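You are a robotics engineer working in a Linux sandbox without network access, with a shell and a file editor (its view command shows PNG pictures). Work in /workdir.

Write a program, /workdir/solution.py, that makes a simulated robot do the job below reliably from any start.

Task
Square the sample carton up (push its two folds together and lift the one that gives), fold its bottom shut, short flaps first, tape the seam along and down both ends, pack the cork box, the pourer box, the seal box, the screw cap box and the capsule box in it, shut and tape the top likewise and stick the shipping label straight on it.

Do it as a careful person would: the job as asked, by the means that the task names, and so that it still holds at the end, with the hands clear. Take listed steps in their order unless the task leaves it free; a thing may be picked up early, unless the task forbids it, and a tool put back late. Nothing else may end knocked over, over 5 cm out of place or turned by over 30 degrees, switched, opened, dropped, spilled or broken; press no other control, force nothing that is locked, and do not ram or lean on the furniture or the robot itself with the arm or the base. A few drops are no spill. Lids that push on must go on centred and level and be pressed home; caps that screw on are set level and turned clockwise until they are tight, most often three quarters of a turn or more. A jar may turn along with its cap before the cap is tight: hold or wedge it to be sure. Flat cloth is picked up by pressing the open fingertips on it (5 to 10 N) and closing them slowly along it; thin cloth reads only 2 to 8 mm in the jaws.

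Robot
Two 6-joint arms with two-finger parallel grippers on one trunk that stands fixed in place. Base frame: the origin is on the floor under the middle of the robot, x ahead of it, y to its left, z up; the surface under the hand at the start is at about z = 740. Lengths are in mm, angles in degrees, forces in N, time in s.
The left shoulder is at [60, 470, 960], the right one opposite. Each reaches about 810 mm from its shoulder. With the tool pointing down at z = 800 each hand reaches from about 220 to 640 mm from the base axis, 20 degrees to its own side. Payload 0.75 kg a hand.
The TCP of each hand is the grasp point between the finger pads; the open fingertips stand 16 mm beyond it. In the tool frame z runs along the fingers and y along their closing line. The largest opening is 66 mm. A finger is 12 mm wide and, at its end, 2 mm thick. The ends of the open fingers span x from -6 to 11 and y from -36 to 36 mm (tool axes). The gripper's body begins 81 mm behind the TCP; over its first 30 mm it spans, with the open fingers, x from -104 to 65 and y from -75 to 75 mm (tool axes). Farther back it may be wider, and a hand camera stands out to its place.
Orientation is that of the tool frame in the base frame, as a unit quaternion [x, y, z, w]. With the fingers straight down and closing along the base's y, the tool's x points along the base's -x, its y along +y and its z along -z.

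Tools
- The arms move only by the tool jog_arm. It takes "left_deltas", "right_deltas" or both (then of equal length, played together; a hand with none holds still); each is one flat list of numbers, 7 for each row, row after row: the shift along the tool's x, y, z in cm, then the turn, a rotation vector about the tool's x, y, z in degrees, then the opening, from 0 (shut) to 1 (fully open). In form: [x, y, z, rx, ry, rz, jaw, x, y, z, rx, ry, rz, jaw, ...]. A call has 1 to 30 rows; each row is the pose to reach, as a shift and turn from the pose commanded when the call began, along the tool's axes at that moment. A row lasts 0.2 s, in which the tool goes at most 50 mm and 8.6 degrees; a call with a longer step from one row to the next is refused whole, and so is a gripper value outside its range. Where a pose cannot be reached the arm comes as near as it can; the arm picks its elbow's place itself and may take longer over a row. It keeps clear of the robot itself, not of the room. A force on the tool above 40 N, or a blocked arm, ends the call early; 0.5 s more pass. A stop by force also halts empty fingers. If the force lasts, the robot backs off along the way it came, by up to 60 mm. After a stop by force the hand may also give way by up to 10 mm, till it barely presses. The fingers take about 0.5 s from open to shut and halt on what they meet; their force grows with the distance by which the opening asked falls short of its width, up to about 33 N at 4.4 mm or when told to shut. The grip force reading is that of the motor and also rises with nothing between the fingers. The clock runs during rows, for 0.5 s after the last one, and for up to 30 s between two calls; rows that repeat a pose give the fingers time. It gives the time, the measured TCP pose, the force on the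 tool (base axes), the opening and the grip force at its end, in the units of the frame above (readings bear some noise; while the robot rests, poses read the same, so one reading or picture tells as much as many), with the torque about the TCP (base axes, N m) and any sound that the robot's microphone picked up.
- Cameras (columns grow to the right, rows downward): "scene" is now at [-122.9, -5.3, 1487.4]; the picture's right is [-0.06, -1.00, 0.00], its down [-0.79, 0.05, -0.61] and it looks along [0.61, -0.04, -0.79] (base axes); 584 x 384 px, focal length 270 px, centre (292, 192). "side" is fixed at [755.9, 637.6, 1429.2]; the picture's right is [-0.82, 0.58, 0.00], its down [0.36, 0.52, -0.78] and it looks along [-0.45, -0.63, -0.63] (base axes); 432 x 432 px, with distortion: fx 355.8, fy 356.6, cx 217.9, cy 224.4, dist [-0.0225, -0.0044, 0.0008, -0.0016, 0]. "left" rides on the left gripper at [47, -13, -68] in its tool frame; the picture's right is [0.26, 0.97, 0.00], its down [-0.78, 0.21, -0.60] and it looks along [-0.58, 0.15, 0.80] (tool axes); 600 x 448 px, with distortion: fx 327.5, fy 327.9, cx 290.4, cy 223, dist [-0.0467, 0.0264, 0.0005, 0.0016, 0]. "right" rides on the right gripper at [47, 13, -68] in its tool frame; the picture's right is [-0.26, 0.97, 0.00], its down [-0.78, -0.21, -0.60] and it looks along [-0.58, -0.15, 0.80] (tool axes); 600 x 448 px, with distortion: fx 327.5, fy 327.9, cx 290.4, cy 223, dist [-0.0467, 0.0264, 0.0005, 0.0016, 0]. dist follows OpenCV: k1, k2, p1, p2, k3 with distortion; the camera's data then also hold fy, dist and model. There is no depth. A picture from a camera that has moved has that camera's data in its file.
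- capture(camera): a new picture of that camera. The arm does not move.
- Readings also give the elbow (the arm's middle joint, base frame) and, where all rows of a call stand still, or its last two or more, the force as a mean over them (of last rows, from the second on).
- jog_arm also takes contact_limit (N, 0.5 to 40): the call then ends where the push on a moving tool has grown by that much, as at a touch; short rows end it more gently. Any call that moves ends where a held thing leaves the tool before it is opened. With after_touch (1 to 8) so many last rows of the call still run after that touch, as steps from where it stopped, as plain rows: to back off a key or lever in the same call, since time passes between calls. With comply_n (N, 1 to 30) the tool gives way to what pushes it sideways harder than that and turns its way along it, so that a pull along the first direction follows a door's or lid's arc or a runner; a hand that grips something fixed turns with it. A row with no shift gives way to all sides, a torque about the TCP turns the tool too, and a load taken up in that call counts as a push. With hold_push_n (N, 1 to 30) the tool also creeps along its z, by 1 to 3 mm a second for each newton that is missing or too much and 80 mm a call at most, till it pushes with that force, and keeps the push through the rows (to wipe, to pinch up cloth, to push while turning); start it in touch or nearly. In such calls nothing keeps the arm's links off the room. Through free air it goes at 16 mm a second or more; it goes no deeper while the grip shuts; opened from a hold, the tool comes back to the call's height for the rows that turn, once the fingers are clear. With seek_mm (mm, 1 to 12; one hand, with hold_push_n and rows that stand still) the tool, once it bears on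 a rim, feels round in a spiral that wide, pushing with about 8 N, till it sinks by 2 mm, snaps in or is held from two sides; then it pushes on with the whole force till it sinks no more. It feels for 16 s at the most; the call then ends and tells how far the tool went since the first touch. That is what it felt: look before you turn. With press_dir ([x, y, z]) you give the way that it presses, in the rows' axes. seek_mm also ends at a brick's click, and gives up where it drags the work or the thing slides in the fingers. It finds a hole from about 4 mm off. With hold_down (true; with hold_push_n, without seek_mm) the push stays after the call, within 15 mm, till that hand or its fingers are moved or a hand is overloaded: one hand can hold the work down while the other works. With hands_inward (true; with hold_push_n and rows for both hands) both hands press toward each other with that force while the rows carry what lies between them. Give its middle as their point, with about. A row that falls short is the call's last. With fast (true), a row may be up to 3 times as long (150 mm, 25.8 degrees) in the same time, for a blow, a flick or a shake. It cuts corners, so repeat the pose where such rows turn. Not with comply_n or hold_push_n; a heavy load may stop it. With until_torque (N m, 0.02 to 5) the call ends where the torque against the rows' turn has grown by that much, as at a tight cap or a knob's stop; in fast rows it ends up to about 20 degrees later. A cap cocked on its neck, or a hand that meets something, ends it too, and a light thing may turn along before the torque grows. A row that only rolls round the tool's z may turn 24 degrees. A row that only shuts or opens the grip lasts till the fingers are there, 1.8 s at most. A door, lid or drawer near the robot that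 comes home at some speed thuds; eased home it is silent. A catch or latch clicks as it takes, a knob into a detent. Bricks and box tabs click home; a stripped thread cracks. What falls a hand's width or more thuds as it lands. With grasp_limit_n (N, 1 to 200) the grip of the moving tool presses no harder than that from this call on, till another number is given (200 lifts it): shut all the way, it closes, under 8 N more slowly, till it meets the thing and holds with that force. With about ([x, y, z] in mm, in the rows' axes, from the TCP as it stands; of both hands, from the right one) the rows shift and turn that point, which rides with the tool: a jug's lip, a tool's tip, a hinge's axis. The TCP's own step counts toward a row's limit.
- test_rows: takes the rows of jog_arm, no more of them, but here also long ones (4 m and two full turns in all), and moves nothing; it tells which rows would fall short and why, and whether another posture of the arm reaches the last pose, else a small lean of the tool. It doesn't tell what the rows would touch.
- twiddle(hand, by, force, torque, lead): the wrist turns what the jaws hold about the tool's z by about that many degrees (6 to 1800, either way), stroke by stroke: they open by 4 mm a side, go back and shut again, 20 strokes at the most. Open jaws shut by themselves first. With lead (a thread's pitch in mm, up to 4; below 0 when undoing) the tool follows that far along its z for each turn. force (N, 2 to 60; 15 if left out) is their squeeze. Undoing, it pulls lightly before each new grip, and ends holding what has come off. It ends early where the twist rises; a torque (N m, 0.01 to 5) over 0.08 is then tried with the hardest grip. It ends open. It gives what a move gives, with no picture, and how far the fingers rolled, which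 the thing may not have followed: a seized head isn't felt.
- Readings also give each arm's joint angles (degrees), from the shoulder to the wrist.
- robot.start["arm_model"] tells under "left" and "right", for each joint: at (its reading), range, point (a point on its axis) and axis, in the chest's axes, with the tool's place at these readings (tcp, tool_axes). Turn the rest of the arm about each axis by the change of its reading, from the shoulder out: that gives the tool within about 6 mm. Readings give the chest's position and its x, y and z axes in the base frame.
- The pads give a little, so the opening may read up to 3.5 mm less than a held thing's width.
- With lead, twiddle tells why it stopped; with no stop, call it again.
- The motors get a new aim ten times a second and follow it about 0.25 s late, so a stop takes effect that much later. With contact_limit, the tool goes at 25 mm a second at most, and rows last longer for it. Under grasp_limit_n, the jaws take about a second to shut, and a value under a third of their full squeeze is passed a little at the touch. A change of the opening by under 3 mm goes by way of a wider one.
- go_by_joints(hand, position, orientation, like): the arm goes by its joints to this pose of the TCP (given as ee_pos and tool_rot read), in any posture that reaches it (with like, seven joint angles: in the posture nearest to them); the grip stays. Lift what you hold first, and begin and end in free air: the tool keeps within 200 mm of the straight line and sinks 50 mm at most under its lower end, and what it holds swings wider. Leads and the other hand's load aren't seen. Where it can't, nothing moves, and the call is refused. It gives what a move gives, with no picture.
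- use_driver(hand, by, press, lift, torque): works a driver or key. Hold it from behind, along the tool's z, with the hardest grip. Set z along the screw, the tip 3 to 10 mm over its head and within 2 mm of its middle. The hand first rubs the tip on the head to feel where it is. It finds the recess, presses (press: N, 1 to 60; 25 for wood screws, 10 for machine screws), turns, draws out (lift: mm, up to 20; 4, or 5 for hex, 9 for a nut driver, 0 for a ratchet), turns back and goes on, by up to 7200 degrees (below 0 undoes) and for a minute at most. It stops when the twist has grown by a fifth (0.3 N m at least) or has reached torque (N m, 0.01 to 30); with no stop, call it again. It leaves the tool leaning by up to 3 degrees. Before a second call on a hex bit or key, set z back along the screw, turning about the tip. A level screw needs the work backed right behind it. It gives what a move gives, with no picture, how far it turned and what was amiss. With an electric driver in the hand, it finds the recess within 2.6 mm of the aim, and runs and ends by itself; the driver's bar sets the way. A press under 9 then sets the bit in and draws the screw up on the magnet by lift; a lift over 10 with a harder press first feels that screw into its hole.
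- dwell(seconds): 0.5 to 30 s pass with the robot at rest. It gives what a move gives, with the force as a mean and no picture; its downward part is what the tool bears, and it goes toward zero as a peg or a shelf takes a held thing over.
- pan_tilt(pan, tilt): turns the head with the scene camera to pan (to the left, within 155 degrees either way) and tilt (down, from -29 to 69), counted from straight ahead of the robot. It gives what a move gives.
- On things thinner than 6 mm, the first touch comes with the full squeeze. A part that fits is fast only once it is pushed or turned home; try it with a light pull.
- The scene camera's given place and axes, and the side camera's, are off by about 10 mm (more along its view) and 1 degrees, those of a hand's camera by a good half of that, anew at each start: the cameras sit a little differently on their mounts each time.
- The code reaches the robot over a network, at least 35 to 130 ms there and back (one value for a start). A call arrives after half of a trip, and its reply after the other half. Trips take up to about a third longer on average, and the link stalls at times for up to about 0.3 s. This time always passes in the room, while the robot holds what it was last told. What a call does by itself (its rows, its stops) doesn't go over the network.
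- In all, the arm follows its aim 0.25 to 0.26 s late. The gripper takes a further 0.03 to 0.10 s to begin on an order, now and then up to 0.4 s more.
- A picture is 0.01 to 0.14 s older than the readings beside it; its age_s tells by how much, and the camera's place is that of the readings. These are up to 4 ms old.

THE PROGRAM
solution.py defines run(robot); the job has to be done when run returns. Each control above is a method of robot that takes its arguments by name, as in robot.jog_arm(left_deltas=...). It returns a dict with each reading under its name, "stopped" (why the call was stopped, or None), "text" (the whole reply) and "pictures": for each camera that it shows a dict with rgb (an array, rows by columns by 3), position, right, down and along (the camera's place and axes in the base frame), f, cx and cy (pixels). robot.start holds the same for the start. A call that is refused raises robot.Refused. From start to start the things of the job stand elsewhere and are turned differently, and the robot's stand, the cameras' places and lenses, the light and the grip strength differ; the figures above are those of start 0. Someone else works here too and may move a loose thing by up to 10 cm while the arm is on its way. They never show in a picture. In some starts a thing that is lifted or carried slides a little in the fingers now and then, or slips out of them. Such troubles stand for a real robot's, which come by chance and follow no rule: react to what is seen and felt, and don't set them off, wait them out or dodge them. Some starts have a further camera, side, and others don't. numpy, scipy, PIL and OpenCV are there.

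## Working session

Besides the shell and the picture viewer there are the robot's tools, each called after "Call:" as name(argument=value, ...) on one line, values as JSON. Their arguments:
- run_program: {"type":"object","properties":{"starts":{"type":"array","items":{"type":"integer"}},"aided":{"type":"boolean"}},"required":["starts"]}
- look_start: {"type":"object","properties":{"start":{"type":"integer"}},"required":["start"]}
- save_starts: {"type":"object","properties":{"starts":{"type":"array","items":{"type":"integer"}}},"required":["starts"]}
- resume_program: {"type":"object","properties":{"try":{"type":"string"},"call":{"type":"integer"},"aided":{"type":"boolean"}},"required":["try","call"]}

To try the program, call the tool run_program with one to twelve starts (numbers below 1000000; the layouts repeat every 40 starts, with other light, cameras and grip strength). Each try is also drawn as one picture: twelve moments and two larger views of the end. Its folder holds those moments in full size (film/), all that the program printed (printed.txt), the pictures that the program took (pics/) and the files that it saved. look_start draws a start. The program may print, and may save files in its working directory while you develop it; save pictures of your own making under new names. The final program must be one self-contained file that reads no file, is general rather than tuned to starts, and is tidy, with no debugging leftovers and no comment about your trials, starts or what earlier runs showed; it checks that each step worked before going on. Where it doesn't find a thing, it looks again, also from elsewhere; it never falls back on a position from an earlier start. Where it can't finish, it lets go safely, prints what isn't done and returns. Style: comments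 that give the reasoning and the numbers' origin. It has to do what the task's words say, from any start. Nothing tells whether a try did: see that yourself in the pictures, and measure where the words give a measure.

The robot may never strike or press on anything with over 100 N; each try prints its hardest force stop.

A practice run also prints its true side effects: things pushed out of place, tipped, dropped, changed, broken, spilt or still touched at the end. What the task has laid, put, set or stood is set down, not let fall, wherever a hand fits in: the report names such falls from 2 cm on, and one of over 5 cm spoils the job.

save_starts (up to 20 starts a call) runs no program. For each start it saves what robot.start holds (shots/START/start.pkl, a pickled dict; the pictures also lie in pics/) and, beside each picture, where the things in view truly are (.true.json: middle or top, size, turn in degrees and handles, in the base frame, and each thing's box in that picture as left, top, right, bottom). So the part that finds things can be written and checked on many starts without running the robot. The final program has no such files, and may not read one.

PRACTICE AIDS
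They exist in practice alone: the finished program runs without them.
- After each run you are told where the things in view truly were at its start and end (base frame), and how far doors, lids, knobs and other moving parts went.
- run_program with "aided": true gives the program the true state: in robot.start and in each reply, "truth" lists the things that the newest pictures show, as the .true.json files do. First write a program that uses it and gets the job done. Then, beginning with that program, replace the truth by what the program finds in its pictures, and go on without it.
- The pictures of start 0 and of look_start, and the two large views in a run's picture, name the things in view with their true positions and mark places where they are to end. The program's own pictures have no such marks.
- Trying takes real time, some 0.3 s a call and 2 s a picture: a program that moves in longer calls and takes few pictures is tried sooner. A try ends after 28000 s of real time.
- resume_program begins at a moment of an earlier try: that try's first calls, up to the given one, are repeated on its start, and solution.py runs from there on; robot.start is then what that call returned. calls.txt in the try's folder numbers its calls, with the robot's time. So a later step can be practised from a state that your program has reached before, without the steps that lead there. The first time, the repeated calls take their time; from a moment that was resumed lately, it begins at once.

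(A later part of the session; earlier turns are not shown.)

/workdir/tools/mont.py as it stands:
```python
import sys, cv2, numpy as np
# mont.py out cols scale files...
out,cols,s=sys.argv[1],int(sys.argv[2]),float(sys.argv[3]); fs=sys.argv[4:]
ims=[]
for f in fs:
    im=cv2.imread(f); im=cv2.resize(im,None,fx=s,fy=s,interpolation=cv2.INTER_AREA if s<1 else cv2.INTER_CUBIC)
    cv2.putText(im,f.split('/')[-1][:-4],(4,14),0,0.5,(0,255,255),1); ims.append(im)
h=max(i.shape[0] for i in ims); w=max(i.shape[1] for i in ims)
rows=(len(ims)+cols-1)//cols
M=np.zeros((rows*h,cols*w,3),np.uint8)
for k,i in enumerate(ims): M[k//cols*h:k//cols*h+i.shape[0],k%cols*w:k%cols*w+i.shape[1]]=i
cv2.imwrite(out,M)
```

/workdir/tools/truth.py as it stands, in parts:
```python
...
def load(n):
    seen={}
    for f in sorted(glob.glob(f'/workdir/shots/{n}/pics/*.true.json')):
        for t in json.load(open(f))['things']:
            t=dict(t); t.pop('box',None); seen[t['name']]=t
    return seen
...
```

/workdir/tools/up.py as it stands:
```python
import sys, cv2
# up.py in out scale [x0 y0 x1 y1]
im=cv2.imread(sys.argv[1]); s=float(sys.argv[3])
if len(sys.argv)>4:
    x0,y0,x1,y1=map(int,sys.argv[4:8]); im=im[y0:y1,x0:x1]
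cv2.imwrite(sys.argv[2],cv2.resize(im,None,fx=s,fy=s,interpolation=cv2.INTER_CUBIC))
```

```bash
cd /workdir; ls; ls runs dev tmp ck; wc -l dev/*.py tmp/*.py
```

```text
ck
dev
pics
runs
shots
solution.py
start0
tmp
tools
ck:
005_start8_pushed.pkl
005_start8_up.pkl
007_start8_pushed.pkl
007_start8_up.pkl
008_start8_up.pkl
010_start8_end.pkl
011_start8_end.pkl
011_start8_up.pkl
013_start8_135.pkl
014_start8_130.pkl
014_start8_end.pkl
015_start8_end.pkl
017_start8_down.pkl
017_start8_end.pkl
018_start8_135.pkl
018_start8_90.pkl
018_start8_end.pkl
019_start8_combed.pkl
019_start8_end.pkl
019_start8_short.pkl
020_start8_end.pkl

dev:
__pycache__
arm0.py
arms.py
body.py
cam0.py
dbg.py
kin.py

runs:
003_start0
004_start26
004_start8
005_start8
006_start8
007_start8
008_start8
009_start8
010_start8
011_start8
012_start8
013_start8
014_start8
015_start8
016_start8
017_start8
018_start8
019_start8
020_start8

tmp:
__pycache__
a.png
all.pkl
b.png
ba.py
c1.png
c2.png
c3.png
c4.png
c_093_scene.png
c_095_scene.png
c_097_scene.png
c_099_scene.png
c_101_scene.png
c_105_scene.png
c_107_scene.png
c_109_scene.png
e1.py
e2.py
e3.py
edges.py
m0.png
m1.png
ov.py
pnp.py
stiff.py
stiff2.py
   59 dev/arm0.py
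  148 dev/arms.py
   55 dev/body.py
   30 dev/cam0.py
   79 dev/dbg.py
   89 dev/kin.py
   49 tmp/ba.py
   18 tmp/e1.py
   17 tmp/e2.py
   31 tmp/e3.py
   13 tmp/edges.py
    8 tmp/ov.py
   74 tmp/pnp.py
   21 tmp/stiff.py
   23 tmp/stiff2.py
  714 total
```

```bash
cd /workdir; cat dev/kin.py dev/arms.py
```

```text
import numpy as np
from scipy.spatial.transform import Rotation as Rot

UP = np.array([0.0, 0.0, 1.0])
SHOULDER = {"left": np.array([60.0, 470.0, 960.0]), "right": np.array([60.0, -470.0, 960.0])}
UPPER, FORE, HAND = 305.85, 300.0, 199.7
BEND = np.radians(11.23)
LOW = np.radians([-175, -104, 2, -175, -105, -175])
HIGH = np.radians([175, 70, 178, 175, 126, 175])
MIRROR = {"left": np.array([-1, 1, 1, -1, 1, -1]), "right": np.ones(6)}

def unit(v):
    v = np.asarray(v, float)
    return v / np.linalg.norm(v)

def turn(axis, deg):
    return Rot.from_rotvec(unit(axis) * np.radians(deg)).as_matrix()

def rx(a):
    c, s = np.cos(a), np.sin(a); return np.array([[1, 0, 0], [0, c, -s], [0, s, c]])
def ry(a):
    c, s = np.cos(a), np.sin(a); return np.array([[c, 0, s], [0, 1, 0], [-s, 0, c]])
def rz(a):
    c, s = np.cos(a), np.sin(a); return np.array([[c, -s, 0], [s, c, 0], [0, 0, 1]])

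def pose(p, R=np.eye(3)):
    T = np.eye(4); T[:3, :3] = R; T[:3, 3] = p
    return T

def tool(zdir, ydir=None, xdir=None):
    z = unit(zdir)
    if ydir is None: ydir = np.cross(z, xdir)
    y = unit(np.asarray(ydir, float) - z * (np.asarray(ydir, float) @ z))
    return np.column_stack([np.cross(y, z), y, z])

LINK_TO_TOOL = np.array([[0, 0, 1.0], [0, 1.0, 0], [-1.0, 0, 0]])

def fk(hand, q, full=False):
    R1 = rz(q[0]); R2 = R1 @ ry(q[1])
    s = SHOULDER[hand]
    e = s + R2 @ np.array([np.sin(BEND), 0, np.cos(BEND)]) * UPPER
    R3 = R2 @ ry(q[2] - np.pi / 2)
    w = e + R3[:, 0] * FORE
    R4 = R3 @ rx(q[3]); R5 = R4 @ ry(q[4]); R6 = R5 @ rx(q[5])
    T = pose(w + R6[:, 0] * HAND, R6 @ LINK_TO_TOOL)
    if not full: return T
    return T, np.array([s, s, e, w, w, w]), np.array([UP, R1[:, 1], R2[:, 1], R3[:, 0], R4[:, 1], R5[:, 0]])

def jac(hand, q):
    T, P, A = fk(hand, q, True)
    return np.vstack([np.cross(A, T[:3, 3] - P).T, A.T])

def ik_all(hand, T):
    w = T[:3, 3] - HAND * T[:3, 2] - SHOULDER[hand]
    q0 = np.arctan2(w[1], w[0]); r = np.hypot(w[0], w[1]); d = np.hypot(r, w[2])
    if d >= UPPER + FORE: return []
    a = np.arccos(np.clip((UPPER**2 + d * d - FORE**2) / (2 * UPPER * d), -1, 1))
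    b = np.arccos(np.clip((UPPER**2 + FORE**2 - d * d) / (2 * UPPER * FORE), -1, 1))
    q1 = np.arctan2(r, w[2]) - a - BEND
    q2 = np.pi - b + BEND
    M = (rz(q0) @ ry(q1 + q2 - np.pi / 2)).T @ T[:3, :3] @ LINK_TO_TOOL.T
    out = []
    for s in (1, -1):
        q4 = s * np.arccos(np.clip(M[0, 0], -1, 1))
        q3 = np.arctan2(s * M[1, 0], -s * M[2, 0]); q5 = np.arctan2(s * M[0, 1], s * M[0, 2])
        out.append(np.array([q0, q1, q2, q3, q4, q5]))
    return out

def margin(q):
    return np.degrees(min((q - LOW).min(), (HIGH - q).min()))

def ik(hand, T, near=None):
    sols = [q for q in ik_all(hand, T) if margin(q) > 0]
    if not sols: return None
    if near is None: return min(sols, key=lambda q: abs(q[3]))
    return min(sols, key=lambda q: np.abs(q - near).sum())

def q_of(hand, angles):
    return np.radians(np.delete(np.asarray(angles, float), 2)) * MIRROR[hand]

def angles_of(hand, q):
    return np.insert(np.degrees(q * MIRROR[hand]), 2, 0.0).tolist()

def gap(A, B):
    return np.linalg.norm(A[:3, 3] - B[:3, 3]), np.degrees(Rot.from_matrix(A[:3, :3].T @ B[:3, :3]).magnitude())

def blend(A, B, f):
    v = Rot.from_matrix(A[:3, :3].T @ B[:3, :3]).as_rotvec()
    return pose(A[:3, 3] + f * (B[:3, 3] - A[:3, 3]), A[:3, :3] @ Rot.from_rotvec(f * v).as_matrix())
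from kin import *

HANDS = ("left", "right")
STIFF = np.array([90.0, 128.0, 90.0, 20.0, 25.0, 10.0])
RUB = np.radians([0.08, 0.23, 0.22, 0.12, 0.13, 0.12])

class Stuck(Exception):
    pass

def sag(hand, q):
    T, P, A = fk(hand, q, True)
    lever = lambda v, j: np.cross(v, UP) @ A[j]
    up, fore, z = unit(P[2] - P[0]), unit(P[3] - P[2]), T[:3, 2]
    return np.radians([0, 0.81 * lever(up, 1) + 0.72 * lever(fore, 1) + 0.14 * lever(z, 1),
                       0.33 * lever(fore, 2) + 0.15 * lever(z, 2), 0.5 * lever(z, 3), 0.2 * lever(z, 4), 0])

class Arms:
    def __init__(self, robot):
        self.robot, self.last, self.calls = robot, robot.start, 0
        self.offset = {h: np.zeros(6) for h in HANDS}
        self.goal = {h: self.joints(h) for h in HANDS}
        self.sent = {h: fk(h, self.goal[h]) for h in HANDS}
        self.way = {h: np.zeros(6) for h in HANDS}
        self.trim = {h: np.zeros(6) for h in HANDS}
        self.load = {h: None for h in HANDS}
        self.jaw = {h: 1.0 for h in HANDS}

    def call(self, name, **kw):
        self.calls += 1
        reply = getattr(self.robot, name)(**kw)
        if "left_ee_pos" in reply:
            self.last = reply
        return reply

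    def read_joints(self, h):
        q = q_of(h, self.last[h + "_joint angles"])
        err = np.r_[self.last[h + "_ee_pos"] - fk(h, q)[:3, 3], 0, 0, 0]
        J = jac(h, q) * np.array([1, 1, 1, 500, 500, 500])[:, None]
        return q + np.linalg.solve(J.T @ J + 2e4 * np.eye(6), J.T @ err)

    def joints(self, h):
        return self.read_joints(h) + self.offset[h]

    def tcp(self, h):
        return fk(h, self.joints(h))

    def want(self, h):
        return fk(h, self.goal[h])

    def opening(self, h):
        return self.last[h + "_opening"]

    def command(self, h, q, way):
        bend = sag(h, q)
        if self.load[h] is not None:
            weight, at = self.load[h]
            force = np.array([0, 0, weight])
            bend = bend + jac(h, q).T @ np.r_[force, np.cross(fk(h, q)[:3, :3] @ at, force)] * 1e-3 / STIFF
        return fk(h, q - self.offset[h] + self.trim[h] + bend + way * (RUB + 0.42 * np.abs(bend)))

    def play(self, paths, jaws=None, hold=0, **opts):
        """paths: hand -> list of true joint vectors, one per row."""
        jaws = jaws or {}
        n = max([len(p) for p in paths.values()] + [1]) + hold
        hands = [h for h in HANDS if h in paths or h in jaws]
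        rows = {h: [] for h in hands}
        prev = {h: (self.goal[h], self.way[h], self.sent[h]) for h in hands}
        for i in range(n):
            new = {}
            for h in hands:
                path = paths.get(h) or [self.goal[h]]
                q = path[min(i, len(path) - 1)]
                way = np.clip(prev[h][1] + (q - prev[h][0]) / np.radians(0.12), -1, 1)
                new[h] = (q, way, self.command(h, q, way))
            parts = max(int(np.ceil(max(d / 48, a / 8.3, 1e-6))) for d, a in (gap(prev[h][2], new[h][2]) for h in hands))
            for h in hands:
                jaw = jaws.get(h, self.jaw[h])
                jaw = jaw if np.isscalar(jaw) else jaw[min(i, len(jaw) - 1)]
                for k in range(1, parts + 1):
                    f = k / parts
                    rows[h].append((prev[h][0] + f * (new[h][0] - prev[h][0]), new[h][1], blend(prev[h][2], new[h][2], f), jaw))
            prev = new
        for a in range(0, len(rows[hands[0]]), 30):
            kw = {}
            for h in hands:
                base, flat = np.linalg.inv(self.sent[h]), []
                for _, _, T, jaw in rows[h][a:a + 30]:
                    D = base @ T
                    flat += [*(D[:3, 3] / 10), *np.degrees(Rot.from_matrix(D[:3, :3]).as_rotvec()), jaw]
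                kw[h + "_deltas"] = [float(x) for x in flat]
            reply = self.call("jog_arm", **kw, **opts)
            for h in hands:
                self.goal[h], self.way[h], self.sent[h], self.jaw[h] = rows[h][a:a + 30][-1]
            self.report(reply)
            if reply["stopped"]:
                for h in hands:
                    self.goal[h] = self.joints(h)
                    self.sent[h] = self.command(h, self.goal[h], np.zeros(6))
                return reply["stopped"]

    def report(self, reply):
        extra = [l for l in reply["text"].split("\n") if not l.startswith(("t:", "left_", "left joints", "right_", "right joints", "chest", "head", "stops so", "stopped in"))]
        if extra or reply["stopped"]:
            print("call", self.calls, reply["stopped"], extra)

    def line(self, ways, step=25.0, deg=7.0):
        """ways: hand -> list of poses (equal lengths)."""
        paths = {h: [] for h in ways}
        prev = {h: self.want(h) for h in ways}
        q = {h: self.goal[h] for h in ways}
        for i in range(len(next(iter(ways.values())))):
            n = max(int(np.ceil(max(d / step, a / deg, 1e-3))) for d, a in (gap(prev[h], ways[h][i]) for h in ways))
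            for h in ways:
                for k in range(1, n + 1):
                    T = blend(prev[h], ways[h][i], k / n)
                    nxt = ik(h, T, q[h])
                    if nxt is None or np.abs(nxt - q[h]).max() > 0.7:
                        raise Stuck(f"the {h} hand cannot reach {T[:3, 3].round()} {np.degrees(q[h]).round()}")
                    q[h] = nxt
                    paths[h].append(nxt)
                prev[h] = ways[h][i]
        return paths

    def move(self, step=25.0, deg=7.0, jaws=None, hold=0, opts={}, **ways):
        ways = {h: [w] if np.ndim(w) == 2 else list(w) for h, w in ways.items()}
        return self.play(self.line(ways, step, deg) if ways else {}, jaws, hold, **opts)

    def grip(self, hold=3, opts={}, **jaws):
        return self.play({}, jaws, hold, **opts)

    def jump(self, h, T, near=None):
        q = ik(h, T, near)
        if q is None:
            raise Stuck(f"the {h} hand cannot reach {T[:3, 3].round()}")
        way = np.sign(q - self.goal[h])
        C = self.command(h, q, way)
        self.call("go_by_joints", hand=h, position=C[:3, 3].tolist(), like=angles_of(h, q - self.offset[h]),
                  orientation=Rot.from_matrix(C[:3, :3]).as_quat().tolist())
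        self.goal[h], self.way[h], self.sent[h] = q, way, C

    def settle(self, *hands, tol=1.0):
        for _ in range(3):
            off = [h for h in hands if gap(self.tcp(h), self.want(h))[0] > tol]
            if not off:
                return
            for h in off:
                self.trim[h] = self.trim[h] + 0.8 * (self.goal[h] - self.joints(h))
            self.play({h: [self.goal[h]] for h in off}, hold=1)
```

```bash
cd /workdir; cat dev/body.py dev/dbg.py dev/cam0.py; cat solution.py; cat tmp/e1.py tmp/e2.py tmp/e3.py
```

```text
from kin import *

TABLE = 740.0

def lattice(*ranges, step=12.0):
    axes = [np.linspace(a, b, max(2, int(np.ceil(abs(b - a) / step)) + 1)) for a, b in ranges]
    P = np.stack(np.meshgrid(*axes, indexing="ij"), -1).reshape(-1, 3)
    return P[np.any((P == P.min(0)) | (P == P.max(0)), 1)]

def finger_points():
    P = []
    for z in (16, 10, 3, -5, -15, -25, -35, -45, -57, -68):
        f = min((16 - z) / 61, 1)
        for x in np.linspace(-4 - 21 * f, 9 + 16 * f, 3 if f < 0.4 else 5):
            P += [[x, 0, z], [x, 2 + 25 * f, z]]
    return np.array(P)

FINGER = finger_points()
PALM = np.vstack([lattice((-22, 22), (-76, 76), (-92, -68)), lattice((45, 65), (-22, 22), (-92, -64)),
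                  lattice((-112, -65), (-25, 25), (-135, -92)), lattice((-65, 45), (-15, 15), (-125, -95), step=18),
                  lattice((-32, 32), (-36, 36), (-230, -92), step=22)])

def hand_points(T, opening, tips=True):
    F = FINGER if tips else FINGER[FINGER[:, 2] < 0]
    F = F + [0, opening / 2, 0]
    return np.vstack([F, F * [1, -1, 1], PALM]) @ T[:3, :3].T + T[:3, 3]

def arm_points(hand, q):
    _, P, _ = fk(hand, q, True)
    return np.vstack([np.linspace(P[2], P[3], 14), np.linspace(P[0], P[2], 10)])

def box_distance(P, T, size):
    d = np.abs((P - T[:3, 3]) @ T[:3, :3]) - np.asarray(size) / 2
    return np.linalg.norm(np.maximum(d, 0), axis=1) + np.minimum(d.max(1), 0)

def clearance(P, boxes):
    return min([box_distance(P, T, size).min() for T, size in boxes] + [1e3])

def tube_plates(T, wall, flaps={}):
    """Plates of the carton. T: middle of the front wall's inner face; x along it to the right, y toward the top, z inward."""
    t = np.radians(wall)
    side = 170 * np.array([np.cos(t), 0, np.sin(t)])
    A, B = np.array([-120.0, 0, 0]), np.array([120.0, 0, 0])
    out = {}
    for name, a, b in (("front", A, B), ("right", B, B + side), ("back", B + side, A + side), ("left", A + side, A)):
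        x = unit(b - a)
        R = np.column_stack([x, [0, 1, 0], np.cross(x, [0, 1, 0])])
        width = np.linalg.norm(b - a)
        half, flap = (50.5, 85.0) if width > 200 else (47.0, 85.0)
        W = T @ pose((a + b) / 2, R)
        out[name] = (W @ pose([0, 0, -1.6]), [width, 2 * half, 3.2])
        for end, s in (("top", 1), ("bottom", -1)):
            H = W @ pose([0, s * half, 0], rx(s * np.radians(flaps.get(name + " " + end, 0))))
            out[name + " " + end] = (H @ pose([0, s * flap / 2, -1.6]), [width - 6, flap, 3.2])
    return out
"""development helpers: logging, checkpoints"""
import pickle, glob, os, time
from arms import *
from body import *
np.set_printoptions(precision=1,suppress=True,linewidth=220)
CAL={8:{'right':([2.34,.14,-.35,-6.02,-.03,-.72],[1.65,3.24,.13,-.08,-.03,-.7]),'left':([.84,-.35,.45,-3.26,-1.66,.11],[.02,6.62,-6.75,-.18,-.38,.11])}}
LOG=[]
def hard_cal(A,n):
    for h in HANDS: A.offset[h]=np.radians(CAL[n][h][0]); A.goal[h]=A.joints(h)
def shot(A,cam,tag=''):
    r=A.call('capture',camera=cam); p=r['pictures'][cam]
    LOG.append(dict(n=A.calls,tag=tag,cam=cam,pic=p,q={h:A.joints(h) for h in HANDS},truth=r.get('truth'),op={h:A.opening(h) for h in HANDS}))
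    pickle.dump(LOG,open('log.pkl','wb'))
    return r
def show(A,tag,hands=HANDS):
    print(A.calls,tag,*[f"{h[0]} {A.tcp(h)[:3,3]} err {A.tcp(h)[:3,3]-A.want(h)[:3,3]} {gap(A.tcp(h),A.want(h))[1]:.1f}d F {np.array(A.last[h+'_force'])} op {A.opening(h)};" for h in hands])
def truth(r,short=True):
    out=[]
    for t in r.get('truth') or []:
        n=t['name']
        if n=='sample carton': out.insert(0,f"C {t['centre']} yaw {t['yaw']} tilt {t['tilt']}")
        elif 'now' in t: out.append(''.join(w[0] for w in n.split()[2:])+f"={t['now']:.0f}")
        elif not short and 'centre' in t: out.append(f"{n} {t['centre']} {t['yaw']} {t.get('tilt')}")
    return ' '.join(out)
def look(A,tag,cams=('side',),short=True):
    for c in cams: r=shot(A,c,tag); print(A.calls,tag,c,truth(r,short))
def save(obj,name,A=None):
    A=A or obj; robot,last=A.robot,A.last; A.robot=None
    os.makedirs('/workdir/ck',exist_ok=True); run=os.path.basename(os.getcwd())
    pickle.dump(obj,open(f'/workdir/ck/{run}_{name}.pkl','wb')); A.robot=robot
    print('CHECKPOINT',run,name,'call',A.calls,'t',last['t'])
def load(robot,name):
    A=pickle.load(open(f'/workdir/ck/{name}.pkl','rb')); A.robot=robot
    if 'left_ee_pos' in robot.start: A.last=robot.start
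    return A
def brief(A,tag,cam='scene',hands=HANDS):
    r=shot(A,cam,tag)
    print(A.calls,tag,*[f"{h[0]}e{(A.tcp(h)[:3,3]-A.want(h)[:3,3]).round().astype(int)}F{np.array(A.last[h+'_force']).round().astype(int)}".replace('  ',' ') for h in hands],truth(r))
def carton(r):
    for t in r['truth']:
        if t['name']=='sample carton': return t
def angle(r,names=('left wall','right wall')):
    for t in r['truth']:
        if t['name'] in ['sample carton '+n for n in names]: return t['now']

def tip(p,R,y=0,x=0): return pose(np.array(p)-16*R[:,2]-y*R[:,1]-x*R[:,0],R)
def clear(tag,T,op,plates,h=None):
    P=hand_points(T,op,False); d={k:box_distance(P,*b).min() for k,b in plates.items()}; k=min(d,key=d.get)
    q=ik(h,T) if h else None
    print(tag,k,round(d[k],1),'table',round(P[:,2].min()-740), None if q is None else (np.degrees(q).round(),round(margin(q))))
def parts(truth): return {t['name'][14:] or 'front wall':t for t in truth if t['name'].startswith('sample carton')}
def plates_of(truth):
    p=parts(truth); y=None
    th=[p[k]['now'] for k in ('left wall','right wall') if k in p]+[180-p[k]['now'] for k in ('back wall',) if k in p]; th=th[0]
    fl={k[:-5]:t['now'] for k,t in p.items() if k.endswith('flap')}
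    M=tube_plates(np.eye(4),th,fl); a=[];b=[]
    for k,t in p.items():
        if k[:-5] in M and 'centre' in t: a.append(M[k[:-5]][0][:3,3]); b.append(t['centre'])
    a=np.array(a); b=np.array(b,float); R=Rot.align_vectors(b-b.mean(0),a-a.mean(0))[0].as_matrix()
    F=pose(b.mean(0)-R@a.mean(0),R)
    return F,th,tube_plates(F,th,fl),np.abs(a@R.T+F[:3,3]-b).max()
def touching(d,lim=4):
    F,th,pl,err=plates_of(d['truth']); o=[]
    for h in HANDS:
        T=fk(h,d['q'][h]); P=hand_points(T,d['op'][h])
        for k,b in pl.items():
            dd=box_distance(P,*b); i=dd.argmin()
            if dd[i]<lim: o.append(f"{h[0]}:{k} {dd[i]:.0f} @{((P[i]-T[:3,3])@T[:3,:3]).round().astype(int)}")
    return f"(fit {err:.1f}) "+'; '.join(o)
def push(A,h):
    """force on the tool from the joints' deflection (first three joints + wrist), N"""
    q=A.joints(h); tau=STIFF*(q-A.goal[h])*1e3; J=jac(h,q); P=J[:3]+np.cross(J[3:].T,16*fk(h,q)[:3,2]).T
    w=np.array([1,1,1,.5,.5,.1])
    return np.linalg.lstsq(P.T*w[:,None],tau*w,rcond=None)[0]
def state(A,tag,cam='scene',hands=HANDS,lim=1.5):
    r=shot(A,cam,tag); p=parts(r['truth']); F,th,pl,e=plates_of(r['truth']); c=(pl['left'][0][:3,3]+pl['right'][0][:3,3])/2
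    fl=' '.join(''.join(w[0] for w in k.split()[:2])+f"={t['now']:.0f}" for k,t in sorted(p.items()) if k.endswith('flap') and abs(t['now'])>1.5)
    print(A.calls,tag,*[f"{h[0]}F{push(A,h).round().astype(int)}".replace('  ',' ') for h in hands],f"c{c.round().astype(int)} yaw {np.degrees(np.arctan2(F[1,0],F[0,0])):.0f} th {th:.1f}",fl,touching(LOG[-1],lim)[10:] if lim else '')
    return r
import cv2
from kin import *
class Cam:
    def __init__(s,p,T=None):
        s.rgb=p['rgb']; s.K=np.array([[p['f'],0,p['cx']],[0,p.get('fy',p['f']),p['cy']],[0,0,1.]]); s.d=np.array(p.get('dist',[0]*5),float)
        R=Rot.from_matrix(np.column_stack([p['right'],p['down'],p['along']])).as_matrix()
        s.T=pose(p['position'],R) if T is None else T
    def proj(s,P,T=None):
        T=s.T if T is None else T
        c=(np.asarray(P,float)-T[:3,3])@T[:3,:3]; z=np.maximum(c[...,2],1e-3); x=c[...,0]/z; y=c[...,1]/z; r=np.minimum(x*x+y*y,2.5)
        k1,k2,p1,p2,k3=s.d; g=1+r*(k1+r*(k2+r*k3))
        return np.stack([s.K[0,0]*(x*g+2*p1*x*y+p2*(r+2*x*x))+s.K[0,2],s.K[1,1]*(y*g+p1*(r+2*y*y)+2*p2*x*y)+s.K[1,2]],-1)
    def rays(s,px,T=None):
        T=s.T if T is None else T
        n=cv2.undistortPoints(np.asarray(px,float).reshape(-1,1,2),s.K,s.d).reshape(-1,2)
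        return np.column_stack([n,np.ones(len(n))])@T[:3,:3].T
    def onz(s,px,z,T=None):
        T=s.T if T is None else T
        r=s.rays(px,T); return T[:3,3]+r*((z-T[2,3])/r[:,2])[:,None]
    def draw(s,segs,im=None,col=(0,255,0),T=None):
        im=s.rgb[:,:,::-1].copy() if im is None else im
        for a,b in segs:
            p=s.proj(np.linspace(a,b,12),T); cv2.polylines(im,[(np.clip(p,-5000,5000)*8).astype(np.int32)],False,col,1,cv2.LINE_AA,3)
        return im
def mont(ims,cols,s=1,out='/workdir/tmp/a.png'):
    ims=[cv2.resize(i,None,fx=s,fy=s,interpolation=cv2.INTER_AREA if s<1 else cv2.INTER_CUBIC) for i in ims]
    h=max(i.shape[0] for i in ims); w=max(i.shape[1] for i in ims); rows=(len(ims)+cols-1)//cols
    M=np.zeros((rows*h,cols*w,3),np.uint8)
    for k,i in enumerate(ims): M[k//cols*h:k//cols*h+i.shape[0],k%cols*w:k%cols*w+i.shape[1]]=i
    cv2.imwrite(out,M)
import sys; sys.path[:0]=['/workdir/dev','/workdir/tmp']
from e2 import *
def run(robot):
    A=load(robot,'017_start8_end'); A.calls=65
    A.move(left=shift(A.want('left'),[0,30,120]),right=shift(A.want('right'),[0,-30,120]))
    T=short(0,72,off=40)
    for h in HANDS: A.jump(h,shift(T[h],[0,0,30]))
    def go(L,tag,cam='scene',**k): s=A.move(left=[t['left'] for t in L],right=[t['right'] for t in L],**k); state(A,tag,cam); return s
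    go([short(0,72,off=10)],'pre',step=10)
    for a in (10,20,35,50,65,80,90,100):
        if go([short(a,72)],a,step=6): break
    save(A,'end')
import sys; sys.path.insert(0,'/workdir/dev')
from dbg import *
O=np.array([466,-150,740.]); yaw=-94; Rc=rz(np.radians(yaw))
W=lambda u,v,z: O+Rc@[u,v,z]
def hold(th,ov,g=25,back=0):
    t=np.radians(th); e=np.array([np.cos(t),0,np.sin(t)]); n=np.array([np.sin(t),0,-np.cos(t)]); out={}
    for h,s in (('left',1),('right',-1)):
        gg=np.radians(g if h=='left' else 10)
        R=Rc@tool([s*np.cos(gg),np.sin(gg),0],xdir=[0,1,0])
        p=np.array([-120*s,0,4])+(92 if s>0 else 156)*e-s*4*n+[s*(ov-back),0,34*s]
        out[h]=tip(W(*p),R,x=-4)
    return out
def flip(Ts,deg,lift,shift=(0,0,0)):
    c=W(0,0,89); M=pose(c+[0,0,lift]+shift,turn(Rc[:,0],-deg))@pose(-c)
    return {h:M@T for h,T in Ts.items()}
if __name__=='__main__':
    for Ts in (hold(58,0,back=40),hold(58,0),hold(90,8),flip(hold(90,8),0,85),flip(hold(90,8),45,85,(-30,10,0)),flip(hold(90,8),90,47,(-70,20,0))):
        print([np.degrees(q).round() for h in HANDS for q in ik_all(h,Ts[h]) if margin(q)>0])
import sys; sys.path.insert(0,'/workdir/dev')
from dbg import *
O=np.array([398,-126,740.]); yaw=-93; Rc=rz(np.radians(yaw))
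W=lambda u,v,z: O+Rc@[u,v,z]
def shift(T,d): return pose(T[:3,3]+d,T[:3,:3])
def short(phi,r=55,off=0,tilt=None):
    p=np.radians(phi); out={}; tl=np.radians(np.interp(phi,[0,90,130],[60,45,27]) if tilt is None else tilt)
    for h,s in (('left',1),('right',-1)):
        R=Rc@tool([s*np.sin(tl),0,-np.cos(tl)],xdir=[0,0,-1])
        o=3.2+off
        out[h]=tip(W(s*(-120+r*np.sin(p)-o*np.cos(p)),0,183+r*np.cos(p)+o*np.sin(p)),R,x=-4 if phi<45 else 9)
    return out
def flaps(r):
    return ' '.join(''.join(w[0] for w in t['name'].split()[2:])+f"={t['now']:.1f}" for t in r['truth'] if 'now' in t)
if __name__=='__main__':
    for Ts in (short(0,off=30),short(45),short(90),short(130)):
        print([np.degrees(q).round() for h in HANDS for q in ik_all(h,Ts[h]) if margin(q)>0])
import sys; sys.path.insert(0,'/workdir/dev')
from dbg import *
def shift(T,d): return pose(T[:3,3]+d,T[:3,:3])
class Stand:
    def __init__(s,c,yaw,rim=183): s.F=pose([c[0],c[1],740+rim],rz(np.radians(yaw)))
    def hand(s,h,pitch,roll):
        # roll 0: closing axis across the seam, dummy camera up; roll>0: near finger goes down
        k=1 if h=='left' else -1; p=np.radians(pitch)
        R=tool([k*np.cos(p),0,-np.sin(p)],xdir=[-k*np.sin(p),0,-np.cos(p)])
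        R=turn(R[:,2],k*roll)@R
        return R
    def at(s,h,R,p,finger,x=2.5):
        # finger: +1 near, -1 far (at roll 0)
        k=1 if h=='left' else -1
        return s.F@pose(np.array(p,float)-R@[x,-k*finger*33,16],R)
    def cradle(s,h,pitch,ov,v=50,low=33):
        k=1 if h=='left' else -1
        return s.at(h,s.hand(h,pitch,90*k),[-k*(123.5-ov),-k*v,-low],k)
    def comb(s,pitch,roll,v,r=52,z=0):
        return s.at('left',s.hand('left',pitch,roll),[-122+r,v,z],-1,x=2.5+6*np.cos(np.radians(roll)))
    def plates(s,fl,th=90):
        return tube_plates(s.F@pose([0,-85,-47],rx(np.radians(-90))),th,fl)
if __name__=='__main__':
    S=Stand((398,-126),-93); Fi=np.linalg.inv(S.F)
    def rep(tag,h,T,fl):
        pl=S.plates(fl); P=hand_points(T,66,False); d={k:box_distance(P,*b).min() for k,b in pl.items()}; k=sorted(d,key=d.get)[:2]
        print(tag,[(Fi@T@[2.5,y,16,1])[:3].round() for y in (33,-33)],[(a,round(d[a])) for a in k],[np.degrees(q).round() for q in ik_all(h,T) if margin(q)>0 and abs(q[3])<1.8])
    for p,f in ((5,10),(30,55),(60,92)):
        for h in HANDS: rep(f'{h} {p}',h,S.cradle(h,p,0),{'left bottom':f,'right bottom':f})
    for p,ro,v,a in ((40,90,-50,0),(34,65,-50,0),(34,35,-50,0),(34,0,-50,0),(36,-28,-48,0),(36,-28,0,15),(36,-28,50,68),(36,0,45,90)):
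        rep(f'comb {p} {ro} {v}','left',S.comb(p,ro,v),{'left bottom':93,'right bottom':93,'front bottom':a})
```

View /workdir/start0/pics/000_scene.png

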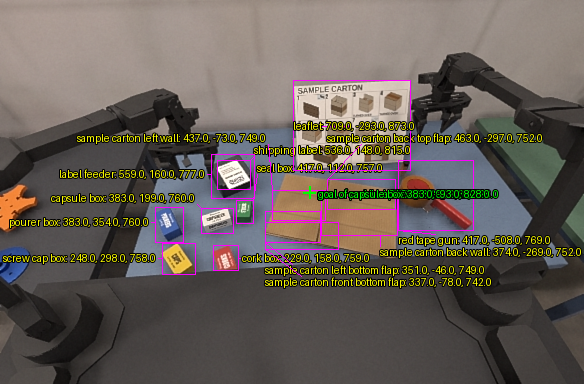

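```bash
cd /workdir; ls runs/020_start8 runs/020_start8/pics | head -60; cat tools/tail.sh tools/crop.sh tools/last.sh tools/truth.py; python3 -c "
import json
d=json.load(open('shots/8/pics/000_scene.true.json'))
for t in d if isinstance(d,list) else d['things']: print(t)
"
```

```text
runs/020_start8:
calls.txt
film
film.png
log.pkl
pics
printed.txt
solution.py

runs/020_start8/pics:
087_side.json
087_side.png
094_scene.json
094_scene.png
096_scene.json
096_scene.png
098_scene.json
098_scene.png
100_scene.json
100_scene.png
102_scene.json
102_scene.png
104_scene.json
104_scene.png
106_scene.json
106_scene.png
108_scene.json
108_scene.png
110_scene.json
110_scene.png
#!/bin/bash
# tail.sh n [cols] [scale]: montage of the newest run's last n pictures
R=$(ls -d /workdir/runs/* | tail -1); python3 /workdir/tools/mont.py /workdir/tmp/a.png ${2:-4} ${3:-0.7} $(ls $R/pics/*.png | tail -$1)
#!/bin/bash
# crop.sh cam n cols scale x0 y0 x1 y1: crops of the newest run's last n pictures of that camera
cd /workdir; R=$(ls -d runs/* | tail -1); rm -f tmp/c_*.png
for f in $(ls $R/pics/*_$1.png | tail -$2); do python3 tools/up.py $f tmp/c_$(basename $f) $4 $5 $6 $7 $8; done; python3 tools/mont.py tmp/a.png $3 1 tmp/c_*.png
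#!/bin/bash
# last.sh [cols] [scale] [from] [to]: montage of the newest run's pictures (after the start's)
R=$(ls -d /workdir/runs/* | tail -1)
python3 /workdir/tools/mont.py /workdir/tmp/a.png ${1:-4} ${2:-0.7} $(ls $R/pics/*.png | grep -v /000_ | sed -n "${3:-1},${4:-99}p")
import json,glob,pickle
def load(n):
    seen={}
    for f in sorted(glob.glob(f'/workdir/shots/{n}/pics/*.true.json')):
        for t in json.load(open(f))['things']:
            t=dict(t); t.pop('box',None); seen[t['name']]=t
    return seen
def start(n): return pickle.load(open(f'/workdir/shots/{n}/start.pkl','rb'))
{'name': 'sample carton', 'centre': [445.0, -165.0, 742.0], 'size': [240.0, 101.0, 4.0], 'yaw': -90.0, 'tilt': 0, 'foot_top_z': [740.0, 743.0]}
{'name': 'cork box', 'centre': [326.0, 32.0, 759.0], 'size': [90.0, 50.0, 38.0], 'yaw': -162.0, 'tilt': 0, 'foot_top_z': [740.0, 778.0], 'box': [291, 170, 310, 199]}
{'name': 'sample carton inside', 'top': [400.0, -165.0, 828.0], 'size': [228.0, 158.0], 'yaw': -90.0}
{'name': 'pourer box', 'centre': [420.0, 50.0, 760.0], 'size': [100.0, 48.0, 40.0], 'yaw': -93.0, 'tilt': 0, 'foot_top_z': [740.0, 780.0], 'box': [284, 153, 313, 172]}
{'name': 'seal box', 'centre': [342.0, 160.0, 757.0], 'size': [70.0, 45.0, 34.0], 'yaw': -141.0, 'tilt': 0, 'foot_top_z': [740.0, 774.0], 'box': [255, 166, 276, 190]}
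{'name': 'screw cap box', 'centre': [372.0, 253.0, 758.0], 'size': [92.0, 50.0, 36.0], 'yaw': -11.0, 'tilt': 0, 'foot_top_z': [740.0, 776.0], 'box': [230, 154, 254, 182]}
{'name': 'capsule box', 'centre': [498.0, 204.0, 760.0], 'size': [85.0, 42.0, 40.0], 'yaw': -21.0, 'tilt': 0, 'foot_top_z': [740.0, 780.0], 'box': [250, 131, 271, 156]}
{'name': 'shipping label', 'centre': [605.0, 60.0, 815.0], 'size': [76.0, 114.0, 0.0], 'yaw': -90.0, 'tilt': 0, 'foot_top_z': [814.0, 816.0], 'box': [289, 106, 311, 128]}
{'name': 'sample carton left bottom flap', 'centre': [355.0, -130.0, 749.0], 'handles': [[320.0, -157.0, 750.0]], 'moves': 'turns', 'axis': [0.0, -1.0, 0.03], 'pivot': [398.0, -130.0, 749.0], 'now': 0.0, 'shut_open': [90.0, 0.0], 'box': [322, 172, 370, 196]}
{'name': 'sample carton front bottom flap', 'centre': [351.0, -165.0, 742.0], 'handles': [[316.0, -126.0, 742.0]], 'moves': 'turns', 'axis': [0.0, 1.0, 0.0], 'pivot': [394.0, -165.0, 742.0], 'now': 0.0, 'shut_open': [90.0, 0.0], 'box': [322, 178, 389, 200]}
{'name': 'sample carton left wall', 'centre': [445.0, -130.0, 749.0], 'moves': 'turns', 'axis': [-1.0, 0.0, 0.0], 'pivot': [445.0, -215.0, 750.0], 'now': 2.0, 'shut_open': [90.0, 0.0], 'box': [322, 152, 369, 175]}
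{'name': 'sample carton left top flap', 'centre': [535.0, -130.0, 749.0], 'handles': [[570.0, -130.0, 749.0]], 'moves': 'turns', 'axis': [0.0, 1.0, -0.03], 'pivot': [492.0, -130.0, 749.0], 'now': 0.0, 'shut_open': [90.0, 0.0], 'box': [325, 136, 368, 155]}
{'name': 'sample carton back bottom flap', 'centre': [351.0, -335.0, 752.0], 'handles': [[316.0, -374.0, 752.0]], 'moves': 'turns', 'axis': [0.0, -1.0, 0.0], 'pivot': [394.0, -335.0, 752.0], 'now': 0.0, 'shut_open': [90.0, 0.0], 'box': [370, 176, 441, 204]}
{'name': 'sample carton front top flap', 'centre': [539.0, -165.0, 742.0], 'handles': [[574.0, -165.0, 742.0]], 'moves': 'turns', 'axis': [0.0, -1.0, 0.0], 'pivot': [496.0, -165.0, 742.0], 'now': 0.0, 'shut_open': [90.0, 0.0]}
{'name': 'sample carton back wall', 'centre': [445.0, -335.0, 752.0], 'moves': 'turns', 'axis': [-1.0, 0.0, 0.0], 'pivot': [445.0, -455.0, 750.0], 'now': 178.0, 'shut_open': [90.0, 0.0], 'box': [368, 154, 437, 183]}
{'name': 'sample carton right bottom flap', 'centre': [355.0, -370.0, 745.0], 'handles': [[320.0, -343.0, 744.0]], 'moves': 'turns', 'axis': [0.0, 1.0, -0.03], 'pivot': [398.0, -370.0, 745.0], 'now': -0.0, 'shut_open': [90.0, 0.0]}
```

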